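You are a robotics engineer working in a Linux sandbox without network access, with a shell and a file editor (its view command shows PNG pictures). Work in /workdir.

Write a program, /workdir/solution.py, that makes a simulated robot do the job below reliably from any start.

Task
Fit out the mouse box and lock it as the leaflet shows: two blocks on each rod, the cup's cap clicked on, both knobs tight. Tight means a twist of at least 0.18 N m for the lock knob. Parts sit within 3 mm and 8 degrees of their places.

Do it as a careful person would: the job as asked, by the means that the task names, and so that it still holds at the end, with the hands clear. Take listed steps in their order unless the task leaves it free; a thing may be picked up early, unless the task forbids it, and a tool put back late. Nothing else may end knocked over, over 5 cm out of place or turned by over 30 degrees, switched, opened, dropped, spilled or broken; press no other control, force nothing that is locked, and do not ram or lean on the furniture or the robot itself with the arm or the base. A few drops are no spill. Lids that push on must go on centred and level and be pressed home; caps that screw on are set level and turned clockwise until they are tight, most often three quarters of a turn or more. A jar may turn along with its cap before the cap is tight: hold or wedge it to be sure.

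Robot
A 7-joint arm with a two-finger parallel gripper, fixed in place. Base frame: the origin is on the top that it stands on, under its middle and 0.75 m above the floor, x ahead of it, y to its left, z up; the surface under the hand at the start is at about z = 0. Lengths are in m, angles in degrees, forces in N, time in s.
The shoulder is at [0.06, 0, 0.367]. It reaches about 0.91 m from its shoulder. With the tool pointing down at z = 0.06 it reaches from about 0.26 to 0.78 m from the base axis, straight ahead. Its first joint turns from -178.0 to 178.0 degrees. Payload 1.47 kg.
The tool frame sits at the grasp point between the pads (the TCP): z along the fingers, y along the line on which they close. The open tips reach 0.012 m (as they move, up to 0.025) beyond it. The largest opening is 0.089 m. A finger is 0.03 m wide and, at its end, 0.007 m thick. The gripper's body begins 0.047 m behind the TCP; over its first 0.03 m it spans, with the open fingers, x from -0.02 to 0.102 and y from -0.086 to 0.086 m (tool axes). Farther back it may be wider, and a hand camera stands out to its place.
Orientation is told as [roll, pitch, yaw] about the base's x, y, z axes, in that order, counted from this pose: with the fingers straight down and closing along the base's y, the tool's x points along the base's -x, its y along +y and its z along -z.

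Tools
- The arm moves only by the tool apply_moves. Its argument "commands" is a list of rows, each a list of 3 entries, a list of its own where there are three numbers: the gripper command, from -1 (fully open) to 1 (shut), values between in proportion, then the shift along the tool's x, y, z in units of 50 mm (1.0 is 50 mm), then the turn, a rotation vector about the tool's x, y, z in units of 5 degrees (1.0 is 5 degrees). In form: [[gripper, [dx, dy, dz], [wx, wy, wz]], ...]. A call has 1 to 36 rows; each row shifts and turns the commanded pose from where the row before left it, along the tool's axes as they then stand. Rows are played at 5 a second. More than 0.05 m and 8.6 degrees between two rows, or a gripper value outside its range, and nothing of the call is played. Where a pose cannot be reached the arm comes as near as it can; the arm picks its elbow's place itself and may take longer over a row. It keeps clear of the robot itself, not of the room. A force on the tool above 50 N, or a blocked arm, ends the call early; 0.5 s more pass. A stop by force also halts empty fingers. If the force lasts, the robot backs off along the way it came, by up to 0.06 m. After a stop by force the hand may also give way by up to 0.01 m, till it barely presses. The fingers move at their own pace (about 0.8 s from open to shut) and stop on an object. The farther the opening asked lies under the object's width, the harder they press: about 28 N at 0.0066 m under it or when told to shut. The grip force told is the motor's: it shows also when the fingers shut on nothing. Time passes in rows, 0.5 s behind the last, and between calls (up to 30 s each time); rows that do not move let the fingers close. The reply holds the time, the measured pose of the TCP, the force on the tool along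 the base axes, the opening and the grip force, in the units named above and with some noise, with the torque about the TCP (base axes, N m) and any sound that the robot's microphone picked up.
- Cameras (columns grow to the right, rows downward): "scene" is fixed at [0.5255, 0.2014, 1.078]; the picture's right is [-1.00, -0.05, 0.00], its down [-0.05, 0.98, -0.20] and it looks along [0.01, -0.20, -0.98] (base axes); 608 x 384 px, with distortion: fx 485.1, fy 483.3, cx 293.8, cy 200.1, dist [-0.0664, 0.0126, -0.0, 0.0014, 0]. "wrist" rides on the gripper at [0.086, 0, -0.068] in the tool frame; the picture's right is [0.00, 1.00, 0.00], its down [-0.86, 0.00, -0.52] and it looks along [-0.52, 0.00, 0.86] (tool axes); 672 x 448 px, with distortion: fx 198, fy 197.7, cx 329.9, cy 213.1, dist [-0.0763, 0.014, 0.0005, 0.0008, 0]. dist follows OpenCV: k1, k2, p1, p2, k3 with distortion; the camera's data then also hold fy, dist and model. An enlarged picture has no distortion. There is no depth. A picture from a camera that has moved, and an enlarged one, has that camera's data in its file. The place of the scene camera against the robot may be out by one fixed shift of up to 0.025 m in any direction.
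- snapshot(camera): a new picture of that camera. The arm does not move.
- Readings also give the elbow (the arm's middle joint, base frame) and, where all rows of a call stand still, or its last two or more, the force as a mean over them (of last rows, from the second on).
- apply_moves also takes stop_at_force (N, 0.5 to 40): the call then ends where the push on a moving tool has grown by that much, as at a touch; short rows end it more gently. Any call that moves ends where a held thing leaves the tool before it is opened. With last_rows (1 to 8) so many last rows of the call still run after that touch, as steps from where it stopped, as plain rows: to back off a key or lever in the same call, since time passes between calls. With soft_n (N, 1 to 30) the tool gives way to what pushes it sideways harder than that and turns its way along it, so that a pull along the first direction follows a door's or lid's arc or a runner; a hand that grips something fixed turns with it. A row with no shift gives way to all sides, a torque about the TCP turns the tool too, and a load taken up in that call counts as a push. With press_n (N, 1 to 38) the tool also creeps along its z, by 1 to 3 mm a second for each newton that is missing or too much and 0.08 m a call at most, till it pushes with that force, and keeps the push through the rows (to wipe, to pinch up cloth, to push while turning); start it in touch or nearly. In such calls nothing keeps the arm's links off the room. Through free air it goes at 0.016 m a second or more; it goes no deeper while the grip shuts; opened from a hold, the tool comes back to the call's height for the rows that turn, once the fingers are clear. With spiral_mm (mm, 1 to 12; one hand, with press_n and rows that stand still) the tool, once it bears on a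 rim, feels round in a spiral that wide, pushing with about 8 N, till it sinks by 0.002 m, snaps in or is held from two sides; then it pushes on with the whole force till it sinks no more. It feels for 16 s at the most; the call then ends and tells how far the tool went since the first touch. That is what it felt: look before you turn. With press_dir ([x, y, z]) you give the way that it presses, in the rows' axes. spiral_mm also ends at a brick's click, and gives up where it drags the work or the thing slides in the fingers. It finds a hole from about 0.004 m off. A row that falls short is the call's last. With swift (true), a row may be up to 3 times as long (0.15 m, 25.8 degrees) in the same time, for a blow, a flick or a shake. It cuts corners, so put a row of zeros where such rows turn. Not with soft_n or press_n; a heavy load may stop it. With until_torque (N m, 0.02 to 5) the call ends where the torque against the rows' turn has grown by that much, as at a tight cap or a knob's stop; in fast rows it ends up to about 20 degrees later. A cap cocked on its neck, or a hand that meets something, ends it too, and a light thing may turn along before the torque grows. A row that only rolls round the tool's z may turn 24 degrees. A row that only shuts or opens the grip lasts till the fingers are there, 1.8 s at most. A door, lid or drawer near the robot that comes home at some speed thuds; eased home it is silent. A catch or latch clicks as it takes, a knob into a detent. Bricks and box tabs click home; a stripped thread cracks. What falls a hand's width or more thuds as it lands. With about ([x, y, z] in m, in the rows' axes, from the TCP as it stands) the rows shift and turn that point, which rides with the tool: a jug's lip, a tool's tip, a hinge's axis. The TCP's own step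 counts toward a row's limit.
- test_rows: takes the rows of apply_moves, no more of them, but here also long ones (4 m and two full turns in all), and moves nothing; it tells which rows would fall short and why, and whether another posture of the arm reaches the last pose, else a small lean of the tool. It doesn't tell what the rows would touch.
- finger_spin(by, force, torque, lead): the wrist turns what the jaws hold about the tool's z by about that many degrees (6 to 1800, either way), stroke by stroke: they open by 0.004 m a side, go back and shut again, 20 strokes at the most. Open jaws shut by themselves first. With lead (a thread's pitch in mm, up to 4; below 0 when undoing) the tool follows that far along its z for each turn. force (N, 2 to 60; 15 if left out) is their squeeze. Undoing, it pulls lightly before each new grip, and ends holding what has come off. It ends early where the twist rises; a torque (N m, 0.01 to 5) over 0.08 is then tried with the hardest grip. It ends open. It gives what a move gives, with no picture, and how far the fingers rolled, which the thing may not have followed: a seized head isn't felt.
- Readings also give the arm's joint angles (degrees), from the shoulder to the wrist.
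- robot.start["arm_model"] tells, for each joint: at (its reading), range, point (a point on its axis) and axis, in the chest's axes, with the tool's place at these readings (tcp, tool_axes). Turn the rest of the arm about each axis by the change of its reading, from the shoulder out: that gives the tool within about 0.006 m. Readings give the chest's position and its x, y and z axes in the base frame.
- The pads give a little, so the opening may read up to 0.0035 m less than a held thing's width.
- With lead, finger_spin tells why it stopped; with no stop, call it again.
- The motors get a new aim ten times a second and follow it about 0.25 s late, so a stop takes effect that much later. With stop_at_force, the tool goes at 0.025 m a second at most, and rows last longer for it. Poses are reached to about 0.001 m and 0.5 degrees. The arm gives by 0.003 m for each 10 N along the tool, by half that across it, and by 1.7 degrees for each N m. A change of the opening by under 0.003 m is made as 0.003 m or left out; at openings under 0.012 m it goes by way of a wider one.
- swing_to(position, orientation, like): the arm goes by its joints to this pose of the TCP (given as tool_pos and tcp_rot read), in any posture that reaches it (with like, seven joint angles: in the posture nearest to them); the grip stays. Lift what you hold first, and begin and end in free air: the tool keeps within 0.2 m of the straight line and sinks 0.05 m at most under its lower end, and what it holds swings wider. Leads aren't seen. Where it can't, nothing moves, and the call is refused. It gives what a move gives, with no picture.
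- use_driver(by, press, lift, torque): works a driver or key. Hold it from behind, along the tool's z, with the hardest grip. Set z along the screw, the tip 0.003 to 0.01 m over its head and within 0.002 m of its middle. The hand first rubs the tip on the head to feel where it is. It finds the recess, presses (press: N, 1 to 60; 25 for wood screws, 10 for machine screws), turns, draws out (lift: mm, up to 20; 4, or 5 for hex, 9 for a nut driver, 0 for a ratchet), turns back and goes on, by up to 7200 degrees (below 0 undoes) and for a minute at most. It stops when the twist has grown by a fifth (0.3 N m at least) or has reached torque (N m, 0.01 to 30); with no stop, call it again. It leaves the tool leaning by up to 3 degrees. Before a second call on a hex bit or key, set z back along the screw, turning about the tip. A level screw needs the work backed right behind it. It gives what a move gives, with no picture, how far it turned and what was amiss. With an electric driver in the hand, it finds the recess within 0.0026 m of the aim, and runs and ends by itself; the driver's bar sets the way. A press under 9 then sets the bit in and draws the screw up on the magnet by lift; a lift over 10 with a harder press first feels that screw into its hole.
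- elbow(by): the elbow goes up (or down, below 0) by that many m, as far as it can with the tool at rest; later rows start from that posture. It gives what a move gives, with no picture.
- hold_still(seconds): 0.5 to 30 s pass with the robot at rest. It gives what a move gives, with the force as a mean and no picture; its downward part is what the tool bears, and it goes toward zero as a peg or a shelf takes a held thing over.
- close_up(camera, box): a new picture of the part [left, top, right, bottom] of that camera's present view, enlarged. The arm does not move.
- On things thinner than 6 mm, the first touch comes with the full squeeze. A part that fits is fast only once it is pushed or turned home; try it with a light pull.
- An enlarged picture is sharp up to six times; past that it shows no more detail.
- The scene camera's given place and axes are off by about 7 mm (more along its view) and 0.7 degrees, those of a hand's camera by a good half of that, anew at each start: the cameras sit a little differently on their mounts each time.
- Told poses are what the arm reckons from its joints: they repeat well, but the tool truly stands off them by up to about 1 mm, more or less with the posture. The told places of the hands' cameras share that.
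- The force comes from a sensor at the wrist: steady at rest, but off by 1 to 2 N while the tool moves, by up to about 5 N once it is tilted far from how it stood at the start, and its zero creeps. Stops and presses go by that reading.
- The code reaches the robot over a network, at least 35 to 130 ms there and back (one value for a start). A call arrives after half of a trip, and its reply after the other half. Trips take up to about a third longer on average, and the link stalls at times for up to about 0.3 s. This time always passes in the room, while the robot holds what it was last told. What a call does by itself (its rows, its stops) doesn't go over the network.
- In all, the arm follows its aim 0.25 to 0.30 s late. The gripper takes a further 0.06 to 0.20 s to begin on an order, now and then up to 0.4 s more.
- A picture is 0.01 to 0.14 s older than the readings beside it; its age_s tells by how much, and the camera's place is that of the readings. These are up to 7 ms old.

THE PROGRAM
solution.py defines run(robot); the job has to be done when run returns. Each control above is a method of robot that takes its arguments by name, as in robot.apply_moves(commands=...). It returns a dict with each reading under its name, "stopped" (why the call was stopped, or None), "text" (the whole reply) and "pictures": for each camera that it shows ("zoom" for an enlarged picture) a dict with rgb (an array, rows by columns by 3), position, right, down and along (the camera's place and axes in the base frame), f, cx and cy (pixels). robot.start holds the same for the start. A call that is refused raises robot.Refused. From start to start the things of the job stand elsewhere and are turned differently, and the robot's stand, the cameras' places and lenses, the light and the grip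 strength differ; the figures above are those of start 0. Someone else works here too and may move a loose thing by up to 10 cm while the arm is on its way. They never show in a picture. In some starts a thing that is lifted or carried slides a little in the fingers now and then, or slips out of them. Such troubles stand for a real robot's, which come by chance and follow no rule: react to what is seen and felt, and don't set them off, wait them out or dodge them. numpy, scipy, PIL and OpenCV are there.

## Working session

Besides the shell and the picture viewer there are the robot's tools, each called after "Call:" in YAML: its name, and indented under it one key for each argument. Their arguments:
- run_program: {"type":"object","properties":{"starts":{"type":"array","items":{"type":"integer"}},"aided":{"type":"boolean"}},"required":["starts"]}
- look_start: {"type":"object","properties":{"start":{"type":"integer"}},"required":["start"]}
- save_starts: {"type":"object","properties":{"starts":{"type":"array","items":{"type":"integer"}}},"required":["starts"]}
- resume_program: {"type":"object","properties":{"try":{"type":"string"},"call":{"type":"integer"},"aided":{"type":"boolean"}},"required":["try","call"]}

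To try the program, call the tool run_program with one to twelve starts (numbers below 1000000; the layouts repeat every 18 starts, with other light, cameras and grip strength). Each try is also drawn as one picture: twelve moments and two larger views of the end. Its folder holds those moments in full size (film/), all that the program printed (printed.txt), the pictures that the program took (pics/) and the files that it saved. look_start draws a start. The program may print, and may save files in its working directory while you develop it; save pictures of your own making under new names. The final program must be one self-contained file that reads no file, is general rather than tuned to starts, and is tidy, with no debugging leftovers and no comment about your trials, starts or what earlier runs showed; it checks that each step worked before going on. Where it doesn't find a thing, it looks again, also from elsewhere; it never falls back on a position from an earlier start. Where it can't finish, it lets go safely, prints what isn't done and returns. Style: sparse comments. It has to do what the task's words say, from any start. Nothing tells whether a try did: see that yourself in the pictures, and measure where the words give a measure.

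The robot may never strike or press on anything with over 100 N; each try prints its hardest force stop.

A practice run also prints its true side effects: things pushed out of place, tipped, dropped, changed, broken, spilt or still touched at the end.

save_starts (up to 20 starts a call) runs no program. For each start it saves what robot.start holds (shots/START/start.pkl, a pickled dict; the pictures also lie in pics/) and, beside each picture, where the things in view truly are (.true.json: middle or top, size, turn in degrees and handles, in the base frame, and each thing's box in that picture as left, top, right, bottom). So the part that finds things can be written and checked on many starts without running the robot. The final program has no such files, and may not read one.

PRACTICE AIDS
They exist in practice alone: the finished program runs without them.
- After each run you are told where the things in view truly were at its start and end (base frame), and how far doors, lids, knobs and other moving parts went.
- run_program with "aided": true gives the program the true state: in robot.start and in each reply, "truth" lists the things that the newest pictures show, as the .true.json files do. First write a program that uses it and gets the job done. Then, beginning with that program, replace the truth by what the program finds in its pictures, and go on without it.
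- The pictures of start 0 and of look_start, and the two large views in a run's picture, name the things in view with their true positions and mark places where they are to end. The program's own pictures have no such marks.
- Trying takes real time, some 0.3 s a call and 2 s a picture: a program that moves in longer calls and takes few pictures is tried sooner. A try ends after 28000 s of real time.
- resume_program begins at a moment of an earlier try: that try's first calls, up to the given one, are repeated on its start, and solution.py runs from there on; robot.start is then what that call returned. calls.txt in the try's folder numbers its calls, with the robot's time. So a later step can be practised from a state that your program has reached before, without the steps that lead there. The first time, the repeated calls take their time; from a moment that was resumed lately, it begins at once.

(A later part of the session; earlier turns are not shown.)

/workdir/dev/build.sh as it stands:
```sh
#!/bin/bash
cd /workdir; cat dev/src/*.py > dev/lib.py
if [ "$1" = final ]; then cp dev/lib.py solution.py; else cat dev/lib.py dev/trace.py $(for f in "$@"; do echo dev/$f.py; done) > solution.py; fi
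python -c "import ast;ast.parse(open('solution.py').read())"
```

```bash
cd /workdir; cat dev/src/30_vision.py
```

```text
# ---------------------------------------------------------------- pictures

TINTS = {'teal': (-1, 1, 0), 'red': (1, -0.7, -0.3), 'yellow': (0.4, 0.6, -1), 'orange': (1, -0.3, -0.7), 'steel': (-1, 0, 1)}


class View:
    """A picture without distortion, with the camera's pose and the hand's."""

    def __init__(self, picture, base, mount=np.eye(4), tool=None, gap=FULL_GAP, held=None):
        self.rgb = np.asarray(picture['rgb'], np.float32)
        self.f, self.centre = picture['f'], np.array([picture['cx'], picture['cy']])
        axes = Rotation.from_matrix(np.c_[picture['right'], picture['down'], picture['along']]).as_matrix()
        self.told = base @ rigid(axes, picture['position'])
        self.mount, self.tool, self.gap, self.held = mount, tool, gap, held
        self.channels = {}

    @property
    def pose(self):
        return self.told @ self.mount

    @property
    def eye(self):
        return self.pose[:3, 3]

    def project(self, points):
        v = apply(inverse(self.pose), points)
        return v[..., :2] / np.maximum(v[..., 2:], MM) * self.f + self.centre

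    def rays(self, pixels):
        pixels = np.asarray(pixels, float)
        return np.concatenate([(pixels - self.centre) / self.f, np.ones_like(pixels[..., :1])], -1) @ self.pose[:3, :3].T

    def on_level(self, pixels, z):
        rays = self.rays(pixels)
        return self.eye + rays * (z - self.eye[2]) / np.minimum(rays[..., 2:], -0.05)

    def scale(self, point):
        """Pixels to the metre at a point."""
        return self.f / max(apply(inverse(self.pose), point)[2], 0.02)

    def behind_hand(self, points):
        to_tool, gap = inverse(self.tool), self.gap
        if self.held:
            to_tool, gap = moved(to_tool, -apply(to_tool, self.held.at) * EY), gap - 1.5 * MM
        return hand_hides(apply(to_tool, points), apply(to_tool, self.eye), gap)

    def sees(self, points, relief):
        pixels = self.project(points)
        inside = ((pixels > 4) & (pixels < np.array(self.rgb.shape[1::-1]) - 5)).all(-1)
        return inside & ~self.behind_hand(points) & ~relief.hides(points, self.eye)

    def cover(self, bodies):
        """The pixels that some bodies take up."""
        mask = np.zeros(self.rgb.shape[:2], np.float32)
        for body in bodies:
            border = cv2.convexHull(self.project(body.hull).clip(-1e4, 1e4).astype(np.int32))
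            cv2.fillConvexPoly(mask, border, 1)
            cv2.polylines(mask, [border], True, 1, 2 + int(2 * MM * self.scale(body.at)))
        return mask

    def clear(self):
        """The pixels that the hand leaves free."""
        height, width = self.rgb.shape[:2]
        pixels = grid(np.linspace(0, height, 56), np.linspace(0, width, 84))[:, ::-1]
        free = ~self.behind_hand(self.eye + self.rays(pixels)).reshape(56, 84)
        free = cv2.resize(cv2.erode(free.astype(np.float32), None), (width, height))
        return np.pad(free[2:-2, 2:-2], 2)

    def depths(self, relief):
        """How far along the camera's axis each pixel's ray gets before it meets the relief."""
        height, width = self.rgb.shape[:2]
        rows, columns = np.arange(1.5, height, 4), np.arange(1.5, width, 4)
        rays = self.rays(grid(rows, columns)[:, ::-1])
        depths = (np.arange(0.1, -0.004, -0.002) - self.eye[2]) / np.minimum(rays[:, 2:], -0.05)
        points = self.eye + rays[:, None] * depths[..., None]
        first = (relief.under(points) > points[..., 2]).argmax(1)
        return cv2.resize(np.float32(depths[np.arange(len(rays)), first]).reshape(len(rows), -1), (width, height))

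    def cue(self, kind, point):
        """The pixels that a part could take up: those of its colour, thin gleams for a rod, else the pale ones."""
        def brush(width):
            return cv2.getStructuringElement(cv2.MORPH_ELLIPSE, (int(width * self.scale(point)) | 1,) * 2)

        grey = self.channel('grey')
        if kind.colour:
            return self.masks[kind.colour]
        if kind is ROD:
            gleam, tinge = (cv2.morphologyEx(image, cv2.MORPH_TOPHAT, brush(0.009)) for image in (grey, self.channel('steel')))
            return cv2.dilate(np.float32((gleam > 0.2) | (tinge > 0.055)), brush(0.003))
        pale = (grey > np.percentile(grey, 75) - 0.4) * (1 - np.max(list(self.masks.values()), 0))
        return cv2.morphologyEx(np.float32(pale), cv2.MORPH_CLOSE, brush(0.032))

    def channel(self, name):
        if name not in self.channels:
            rgb = cv2.GaussianBlur(self.rgb, (0, 0), 0.9)
            if name in TINTS:
                self.channels[name] = rgb @ np.float32(TINTS[name]) / (rgb.mean(2) + 40)
            else:
                self.channels[name] = np.log(rgb.mean(2) + 10)
        return self.channels[name]

    def masks(self):
        logs = np.log(cv2.GaussianBlur(self.rgb, (0, 0), 1.0) + 10)
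        rg, gb = logs[..., 0] - logs[..., 1], logs[..., 1] - logs[..., 2]
        masks = {'teal': (rg < -0.33) & (gb < 0.33) & (gb > -0.1), 'red': rg - gb > 0.5,
                 'yellow': (gb > 0.55) & (rg < 0.3 * gb + 0.02) & (rg > -0.1),
                 'orange': (rg > 0.33) & (gb > 0.38) & (rg > 0.42 * gb)}
        return {colour: np.float32(mask) for colour, mask in masks.items()}

    def grain(self):
        """Edge directions as doubled angles, of nearly the same weight for weak and strong edges."""
        logs = np.log(cv2.GaussianBlur(self.rgb, (0, 0), 1.2) + 10)
        gx, gy = cv2.Sobel(logs, -1, 1, 0), cv2.Sobel(logs, -1, 0, 1)
        xx, yy, xy = (gx * gx).mean(2), (gy * gy).mean(2), (gx * gy).mean(2)
        return np.dstack([xx - yy, 2 * xy]) / (xx + yy + 6 * np.median(xx + yy) + 1e-4)[..., None]

    def blurred_grain(self, blur, point):
        return cv2.GaussianBlur(self.grain, (0, 0), float(np.clip(blur * self.scale(point), 0.5, 20)))


def sample(image, pixels):
    flat = np.asarray(pixels, np.float32).reshape(-1, 2)
    padded = np.vstack([flat, np.zeros((-len(flat) % 512, 2), np.float32)]).reshape(-1, 512, 2)
    values = cv2.remap(image, padded, None, cv2.INTER_LINEAR, borderMode=cv2.BORDER_REPLICATE)
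    return values.reshape(-1, *image.shape[2:])[:len(flat)].reshape(*np.shape(pixels)[:-1], *image.shape[2:])


def agreement(grain, along):
    """From 1 where the grain runs along a direction in the picture to -1 where it runs across."""
    x, y = along[..., 0], along[..., 1]
    return (grain[..., 0] * (y * y - x * x) - grain[..., 1] * 2 * x * y) / (x * x + y * y + 1e-4)


def borders(body, view):
    """The corners of the silhouette of each of a body's pieces, clockwise in the picture."""
    pieces = (apply(body.pose, piece) for piece in body.kind.pieces)
    return [piece[cv2.convexHull(view.project(piece).astype(np.float32), returnPoints=False).ravel()] for piece in pieces]


def inset(points, corners, view):
    """How many pixels inside a silhouette some points lie."""
    depths = []
    for border in map(view.project, corners):
        inward = unit(np.roll(border, -1, 0) - border)[:, ::-1] * [-1, 1]
        depths.append((view.project(points) @ inward.T - dot(border, inward)).min(1))
    return np.max(depths, 0)


def outline(corners, view, least, count=90):
    """Points and tangents along a silhouette; each straight edge gets as many as if it had the least length."""
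    a, b = np.vstack(corners), np.vstack([np.roll(border, -1, 0) for border in corners])
    lengths = np.linalg.norm(np.cross(b - a, unit(a - view.eye)), axis=1) + 1e-9
    lengths = np.where(lengths > 1.2 * MM, lengths.clip(least), lengths)
    ends = np.cumsum(lengths)
    along = (np.arange(count) + 0.5) * ends[-1] / count
    i = np.searchsorted(ends, along)
    points = b[i] - (b - a)[i] * ((ends[i] - along) / lengths[i])[:, None]
    outer = inset(points, corners, view) < 0.2
    return points[outer], unit(b - a)[i][outer]


def contours(body, view, relief):
    """The edges of a body that a view should show: points, tangents, and which lie on the silhouette."""
    marks, R = body.kind.marks, body.pose[:3, :3]
    points, tangents = apply(body.pose, marks[:, :3]), marks[:, 3:6] @ R.T
    facing = (marks[:, 6:] @ R.T * unit(view.eye - points)).sum(1) > 0.25
    points, tangents, rim = points[facing], tangents[facing], np.zeros(facing.sum(), bool)
    if body.kind.pieces:
        corners = borders(body, view)
        edge, along = outline(corners, view, 0.015 * (body.kind is BAFFLE))
        inner = inset(points, corners, view) > 0.7 * MM * view.scale(body.at)
        points, tangents = np.vstack([edge, points[inner]]), np.vstack([along, tangents[inner]])
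        rim = np.arange(len(points)) < len(edge)
    seen = view.sees(points, relief)
    if body.kind is BLOCK and len(points):  # no edge shows against another block
        centre, pixels = view.project(body.at), view.project(points)
        beside = pixels + unit(pixels - centre) * 2 * MM * view.scale(body.at)
        seen &= ~rim | (sample(view.masks['teal'], beside) < 0.5)
    if view.held not in (None, body) and len(points):
        seen &= sample(view.cover([view.held]), view.project(points)) < 0.5
    return points[seen], tangents[seen], rim[seen]


def trace(body, view, relief, reach):
    """Looks for each edge across its expected place.

    Returns the model points whose edge was found, the normals of the planes through the eye and
    those edges, and how many points were in sight.
    """
    points, tangents, rim = contours(body, view, relief)
    if not len(points):
        return points, points, 0
    pixels = view.project(points)
    along = unit(view.project(points + 1e-4 * tangents) - pixels)
    outward = along[:, ::-1] * [1, -1]
    radius = max(reach * view.scale(body.at), 2.0)
    step = max(0.5, radius / 30)
    offsets = np.arange(-round(radius / step) - 2, round(radius / step) + 3) * step
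    lines = pixels[:, None, None] + offsets[:, None, None] * outward[:, None, None] + np.c_[[-3, -1, 1, 3]] * along[:, None, None]

    def slope(channel):
        profile = sample(view.channel(channel), lines).mean(2)
        return (profile[:, :-2] - profile[:, 2:]) / (2 * step)

    strength = abs(slope('grey'))
    tinted = rim & bool(body.kind.colour) & (body.kind is not LID)
    if body.kind is KNOB:  # it may lie on the label, which has its colour
        tinted &= sample(view.masks['yellow'], pixels + outward * 3 * MM * view.scale(body.at)) < 0.5
    if tinted.any():
        strength[tinted] = slope(body.kind.colour)[tinted]
    if body.kind is ROD and body.tilt > 30 and body.at[2] < FLOOR:  # on the board it differs more in hue than in brightness
        strength = np.maximum(0.5 * strength, 2 * slope('steel'))
    floor = np.where(tinted, 0.03, 0.008)
    before, here, after = strength[:, :-2], strength[:, 1:-1], strength[:, 2:]
    aligned = agreement(sample(view.grain, lines[:, 2:-2]).mean(2), along[:, None]) > 0.2
    peaks = here * ((here >= before) & (here > after) & (here > floor[:, None]) & aligned)
    best = (peaks * np.exp(-0.7 * (offsets[2:-2] / radius) ** 2)).argmax(1)
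    pick = np.arange(len(points)), best
    bend = np.minimum(before[pick] - 2 * here[pick] + after[pick], -1e-9)
    found = peaks[pick] > 0
    edge = pixels + outward * (offsets[best + 2] + found * step * (before[pick] - after[pick]) / (2 * bend))[:, None]
    normals = unit(np.cross(view.rays(edge), view.rays(edge + along)))
    return points[found], normals[found], len(points)


def fit(body, views, relief, shift, tilt, reaches=(3, 1.5, 0.8, 0.5), mount=None):
    """Moves the body onto its edges and returns the share of them that match.

    shift (mm) and tilt (degrees) tell how far the pose may be out along and about the bench's axes,
    or about the columns of a matrix. With a mount, the camera's seat on the hand is corrected too.
    """
    spread = np.zeros((12, 12))
    for i, (size, factor) in enumerate([(shift, MM), (tilt, np.pi / 180)]):
        spread[3 * i:3 * i + 3, 3 * i:3 * i + 3] = factor * (size if np.ndim(size) == 2 else np.eye(3) * size)
    if mount is not None:
        spread[6:, 6:] = np.diag([5 * MM] * 3 + [0.012] * 3)
    total = np.zeros(12)
    for reach in np.multiply(reaches, MM):
        seen = [trace(body, view, relief, reach) for view in views]
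        local = [apply(inverse(body.pose), points) for points, _, _ in seen]
        for _ in range(3):
            H, g = np.eye(12), -total
            for view, own, (_, normals, count) in zip(views, local, seen):
                points, R = apply(body.pose, own), view.pose[:3, :3]
                miss = (normals * (points - view.eye)).sum(1)
                J = np.c_[normals, np.cross(points - body.at, normals),
                          -normals @ R, -np.cross(points - view.eye, normals) @ R] @ spread
                width = max(reach / 3, 0.7 / view.scale(body.at))
                weight = 1 / (1 + (miss / width) ** 2) / max(count, 40) / (0.06 * MM) ** 2
                H, g = H + J.T @ (J * weight[:, None]), g - J.T @ (weight * miss)
            step = np.linalg.solve(H, g)
            total, step = total + step, spread @ step
            body.pose = moved(body.pose, step[:3], turn(np.degrees(step[3:6])))
            if mount is not None:
                mount[:] = mount @ rigid(turn(np.degrees(step[9:])), step[6:9])
    return match(body, views, relief)


def match(body, views, relief):
    hits, count, tolerance = 0, 0, (0.4 if len(views) == 1 else 0.65) * MM
    for view in views:
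        points, normals, in_sight = trace(body, view, relief, MM)
        hits += (abs((normals * (points - view.eye)).sum(1)) < max(tolerance, 1 / view.scale(body.at))).sum()
        count += in_sight
    return hits / max(count, 40)


def likeness(body, views, relief, shifts, blur, most=150):
    """How well the pictures' edges run along the body's at each of many shifts."""
    total, count = np.zeros(len(shifts)), np.zeros(len(shifts))
    for view in views:
        points, tangents, _ = contours(body, view, relief)
        keep = np.linspace(0, len(points) - 1, min(most, len(points))).astype(int)
        points, tangents = points[keep], tangents[keep]
        if len(points):
            along = unit(view.project(points + 1e-4 * tangents) - view.project(points))
            total += agreement(sample(view.blurred_grain(blur, body.at), view.project(points + shifts[:, None])), along).sum(1)
            count += len(points)
    return total / np.maximum(count, 30)


def slide_to_edges(body, views, relief, reach, step, turns=(0,)):
    """Moves the body to the best of a grid of shifts (mm) and turns about the vertical."""
    shifts = grid(*[span(-r, r, step) for r in reach]) * MM
    best = -1, body.pose
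    for by in turns:
        trial = Body(body.kind, moved(body.pose, R=turn(by * UP)))
        scores = likeness(trial, views, relief, shifts, 0.4 * step * MM)
        if scores.max() > best[0]:
            best = scores.max(), moved(trial.pose, shifts[scores.argmax()])
    body.pose = best[1]
    return best[0]


def spot_box(view):
    """The rough pose of a dark box with two orange baffles beside it, or None."""
    orange = view.masks['orange']
    seeds = view.on_level(np.argwhere(orange)[:, ::-1], 0.04) if orange.any() else np.zeros((0, 3))
    seeds = np.unique(np.round(seeds[np.hypot(*seeds[:, :2].T) < 1.0, :2] / 0.008), axis=0) * 0.008
    seeds = seeds[::len(seeds) // 250 + 1]
    if not len(seeds):
        return None
    orange, grey = cv2.GaussianBlur(orange, (0, 0), 1.5), view.channel('grey')
    baffles = [grid(s * np.array([0.03, 0.046, 0.062, 0.078, 0.094]), [0.15], [0.03, 0.045]) for s in (1, -1)]
    inside = grid(span(-0.1, 0.1, 0.04), span(-0.06, 0.06, 0.04), [0.075])
    around = np.vstack([grid(span(-0.1, 0.1, 0.04), [-0.085, 0.085], [0.075]),
                        grid([-0.122, 0.122], [-0.055, -0.03, 0.03, 0.055], [0.075])])
    best = 0.12, None
    for heading, side in itertools.product(range(0, 360, 3), (1, -1)):
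        R = turn(heading * UP)
        centres = np.c_[seeds, np.zeros(len(seeds))] - R @ [side * 0.062, 0.15, 0]

        def mean(image, points):
            return sample(image, view.project(centres[:, None] + points @ R.T)).mean(1)

        score = np.sqrt(mean(orange, baffles[0]) * mean(orange, baffles[1])) * (mean(grey, around) - mean(grey, inside))
        if score.max() > best[0]:
            best = score.max(), rigid(R, centres[score.argmax()])
    return best[1]


def home_in(box, views, bare, reach, turns):
    """Finds the box's edges from a rough pose; returns the share of them that match."""
    for scope, step, by in ((reach, 2.5, turns), ((3, 3, 4), 1, (-1, -0.5, 0, 0.5, 1))):
        slide_to_edges(box, views, bare.plus([box.cloud]), scope, step, by)
    return fit(box, views, bare.plus([box.cloud]), 3, (0.5, 0.5, 1), (1.2, 0.8, 0.5))


def calibrate(box, views, bare, mount):
    """Corrects the box's pose and the camera's mount from views all round the box."""
    sightings = []
    for view in views:
        seen = Body(BOX, box.pose)
        if home_in(seen, [view], bare, (20, 20, 20), range(-4, 5, 2)) > 0.4:
            sightings.append((view.told, inverse(view.pose) @ seen.pose))
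    if len(sightings) < 3:
        return 0
    corners = grid([-0.1, 0.1], [-0.06, 0.06], [0.07])

    def poses(x):
        return rigid(turn(x[3:6]), x[:3] * MM), moved(box.pose, x[6:9] * MM, turn(x[9] * UP))

    def misses(x):
        seat, place = poses(x)
        gaps = [apply(told @ seat @ seen, corners) - apply(place, corners) for told, seen in sightings]
        return np.r_[np.ravel(gaps) / (0.7 * MM), x[:3] / (4, 4, 8), x[3:6] / 0.6]

    mount[:], box.pose = poses(least_squares(misses, np.zeros(10), loss='soft_l1').x)
    return fit(box, views, bare.plus([box.cloud]), 3, (0.1, 0.1, 1), (1.2, 0.8, 0.5, 0.5), mount)
```

```bash
cd /workdir; cat dev/src/50_plan.py
```

```text
# ---------------------------------------------------------------- choosing a grip

@dataclass(eq=False)
class Grip:
    """hand is the tool's pose in the part's frame; way numbers its orientation."""
    hand: np.ndarray
    width: float
    cost: float
    way: int


@dataclass
class Stand:
    """The hand at a part: what it costs, the tool's pose and the fingers' opening."""
    cost: float
    tool: np.ndarray = None
    opening: float = None


def pad_inset(x, back):
    """How far inside a pad's edge a point lies, by its distance from the middle and behind the tip."""
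    side, tip = 0.015 - abs(x), np.minimum(back, 0.036 - back)
    corner = 0.004 - np.hypot((0.004 - side).clip(0), (0.004 - back).clip(0))
    return np.where((side < 0.004) & (back < 0.004), corner, np.minimum(side, tip))


@functools.cache
def grips_of(kind):
    """All fair grips on a kind of part, and their orientations."""
    grips, ways = [], []
    for pinch in kind.pinches:
        half, low, high = pinch.patch
        large = min(2 * half, high - low) > 0.015
        patch = grid(span(-half, half, (3 if half > 0.01 else 1) * MM), [0], span(low, high, (3 if large else 1) * MM))
        tip = tip_reach(pinch.width)
        for pitch in pinch.pitches:
            R = turn(pitch * EY) @ TOOL_DOWN
            x, _, z = (patch @ R).T
            first, step = np.ceil((x.max() + 0.012) / 0.002), 4 if half > 0.02 else 1
            offsets = grid(0.002 * step * np.arange(-(first // step), first // step + 1) + round(x.mean(), 3),
                           z.min() + np.arange(2, min(np.ptp(z) / MM + 12, 36), 2 if large else 1) * MM)
            sideways, back = x - offsets[:, :1], offsets[:, 1:] - z
            inset = pad_inset(sideways, back)
            on = inset > 0.3 * MM
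            length = np.hypot(*(np.where(on, v, -1).max(1) - np.where(on, v, 1).min(1) for v in (sideways, back)))
            middle = (sideways * on).sum(1) / np.maximum(on.sum(1), 1)
            costs = (0.4 * abs(back.max(1) - pinch.bite) / pinch.bite + 3 * (1 - length / 0.007).clip(0)
                     + 3 * (1 - inset.max(1) / 0.005).clip(0) + 30 * abs(middle) + 30 * abs(offsets[:, 0]))
            places = np.c_[offsets[:, 0], np.zeros(len(offsets)), offsets[:, 1] - tip] @ R.T
            lowest = places[:, 2] + tip * R[2, 2] - 0.015 * abs(R[2, 0])
            fair = (on.sum(1) > 2) & (inset.max(1) > 1.2 * MM) & (lowest > pinch.lowest)
            grips += [Grip(rigid(pinch.frame) @ rigid(R, at), pinch.width, cost, len(ways))
                      for at, cost in zip(places[fair], costs[fair])]
            ways.append(pinch.frame @ R)
    return grips, np.array(ways)


@functools.cache
def swept_points(width, opening):
    """The open hand with the closed fingertips: a few points at the tips, and all."""
    closed = hand_points(width)
    tips = closed[closed[:, 2] > tip_reach(width) - 0.005]
    return tips[::3], np.vstack([tips, hand_points(opening)])


def way_out(tool):
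    """The steepest direction in which a part passes between the open fingers."""
    return unit(across(UP, tool[..., :3, 1]))


def crowding(tools, points, relief):
    """How tight it is for the hand at each pose; infinite where it does not fit."""
    swept = carried(points, tools)
    if abs(tools[:, 2, 1]).max() > 0.1:
        swept = np.hstack([swept, swept[:, ::3] + 0.02 * way_out(tools)[:, None]])
    room = -relief.shortfall(swept, 1)
    cost = np.where(room > 0.3 * MM, 0.6 * (1 - room / (2.5 * MM)).clip(0), np.inf)
    fits = np.isfinite(cost)
    for margin, penalty in ((2, 1.0), (4, 0.6), (7, 0.2)):
        cost[fits] += penalty * (relief.shortfall(swept[fits], margin) > -0.3 * MM)
    return cost


class Approach:
    """The hand's ways of standing at one pose of a part."""

    def __init__(self, arm, kind, pose, relief, ways, headings=(0,)):
        turns = (turn(np.outer(headings, UP))[:, None] @ pose[:3, :3] @ kind.symmetries).reshape(-1, 3, 3)
        self.poses, self.relief = np.array([rigid(R, pose[:3, 3]) for R in turns]), relief
        R = turns @ ways[:, None]
        lean, skew = angle(R[..., 2], -UP), abs(90 - angle(R[..., 1], UP))
        costs = (lean / 32) ** 2 + (skew / 15) ** 2 + arm.strain(pose[:3, 3] - 0.025 * R[..., 2], R)
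        self.costs = np.where((lean < 68) & (skew < 50), costs, np.inf)
        self.least = self.costs.min(1)
        self.eye, self.known = arm.camera[:, 3], {}

    def stand(self, grip):
        if grip not in self.known:
            self.known[grip] = self.find_stand(grip)
        return self.known[grip]

    def find_stand(self, grip):
        costs, best = self.costs[grip.way], Stand(np.inf)
        order = np.argsort(costs)[:min(48, np.isfinite(costs).sum())]
        tools, costs = self.poses[order] @ grip.hand, costs[order]
        for slack, penalty in ((0.012, 0), (0.0055, 1)):
            opening = float(np.clip(grip.width + slack, 0.0125, FULL_GAP))
            tips, points = swept_points(grip.width, opening)
            left = np.flatnonzero(costs + penalty < best.cost)
            for some in (tips, points[::9]):
                left = left[np.isfinite(crowding(tools[left], some, self.relief))] if len(left) else left
            for group in np.array_split(left, len(left) // 6 + 1):
                if len(group) and costs[group[0]] + penalty < best.cost:
                    total = costs[group] + penalty + crowding(tools[group], points, self.relief)
                    total += 0.5 * self.relief.hides(self.poses[order[group], :3, 3], tools[group, :3] @ self.eye)
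                    if total.min() < best.cost:
                        best = Stand(total.min(), tools[group[total.argmin()]], opening)
        return best

    def rule_out(self, tool, ways):
        """Drops the orientations near one that the arm cannot take."""
        R = self.poses[:, :3, :3] @ ways[:, None]
        self.costs[(R * tool[:3, :3]).sum((-1, -2)) > 1 + 2 * np.cos(np.radians(16))] = np.inf
        self.least, self.known = self.costs.min(1), {}


def best_grip(grips, start, goal, limit):
    """The cheapest grip under a limit that suits both ends of a carry: its cost, and the grip or None."""
    bounds = np.array([grip.cost + start.least[grip.way] + goal.least[grip.way] for grip in grips])
    best = None
    for i in np.argsort(bounds):
        if bounds[i] > limit - 0.05:
            break
        cost = grips[i].cost + start.stand(grips[i]).cost
        if cost + goal.least[grips[i].way] < limit and cost + goal.stand(grips[i]).cost < limit:
            limit, best = cost + goal.stand(grips[i]).cost, grips[i]
    return limit, best


def fingertip_poses(arm, part, relief):
    """The best poses of the closed hand on top of a part, and their costs."""
    hand = hand_points(0)
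    turns = Rotation.from_euler('yxz', grid([-20, 0, 20], [-20, 0, 20], range(0, 360, 15)), degrees=True).as_matrix() @ TOOL_DOWN
    offsets = disc(0, 0, 0, 0.0188, 0.0063)
    tools = np.array([rigid(R, part.at + offset - tip_reach(0) * R[:, 2]) for R in turns for offset in offsets])
    alone = Relief.level(-1).plus([part.cloud])
    tools[:, 2, 3] += alone.shortfall(carried(hand[:150], tools))
    costs = np.tile(apart(offsets, 0), len(turns)) / 0.008 + angle(tools[:, :3, 2], -UP) / 15
    costs += arm.strain(tools[:, :3, 3], tools[:, :3, :3]) + crowding(tools, hand[::9], relief)
    order = np.argsort(costs)[:min(100, np.isfinite(costs).sum())]
    return tools[order], costs[order]


def plan_drags(arm, part, relief):
    """Ways to slide a part to where it can be gripped, the best first: the tool's pose on it, and the change."""
    kind, (grips, ways), (tools, costs) = part.kind, grips_of(part.kind), fingertip_poses(arm, part, relief)
    unhindered = Approach(arm, kind, part.pose, Relief.level(part.hull[:, 2].min()), ways)
    grips = [best_grip([grip for grip in grips if grip.width == width], unhindered, unhindered, 20)[1]
             for width in {pinch.width for pinch in kind.pinches}]
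    grips, cloud, drags = [grip for grip in grips if grip], part.cloud[::len(part.cloud) // 600], []

    def jammed(points):
        return (relief.under(points) > points[:, 2] + 0.002).mean()

    spins = (0, 1.5, -1.5, 5, -5, 12, -12) if kind in (ROD, BAFFLE) else (0,)
    for heading, spin in itertools.product(range(0, 360, 20), spins) if len(tools) else ():
        total = costs
        for count in range(16):
            change = moved(part.pose, count * 0.004 * turn(heading * UP) @ EX, turn(count * spin * UP)) @ inverse(part.pose)
            points, left = apply(change, cloud), np.isfinite(total)
            total = total.copy()
            total[left] = np.maximum(total[left], costs[left] + crowding(change @ tools[left], hand_points(0)[::3], relief))
            if jammed(points) > jammed(cloud) + 0.005 or np.isinf(total).all() or abs(count * spin) > 75:
                break
            if count % 3 == 0 < count:
                there = Approach(arm, kind, change @ part.pose, relief, ways)
                clutter = sum(relief.under(points, margin).mean() for margin in (6, 15, 28))
                cost = best_grip(grips, there, there, 16)[0] + 150 * clutter + 0.5 * total.min() + 0.1 * count * (1 + abs(spin))
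                drags.append((cost, tools[total.argmin()], change))
    return [drag[1:] for drag in sorted(drags, key=lambda drag: drag[0])]
```

```bash
cd /workdir; rm -rf dev/src_042; cp -r dev/src dev/src_042; dev/build.sh final; wc -l solution.py; awk 'length>130' solution.py | wc -l; grep -n "open(\|pickle\|truth\|import os\|import sys" solution.py; python -m pyflakes solution.py 2>&1 | head; md5sum solution.py
```

```text
2127 solution.py
0
python3.13: No module named pyflakes
dcf8bea7175c434d03370dbd01493b0c  solution.py
```

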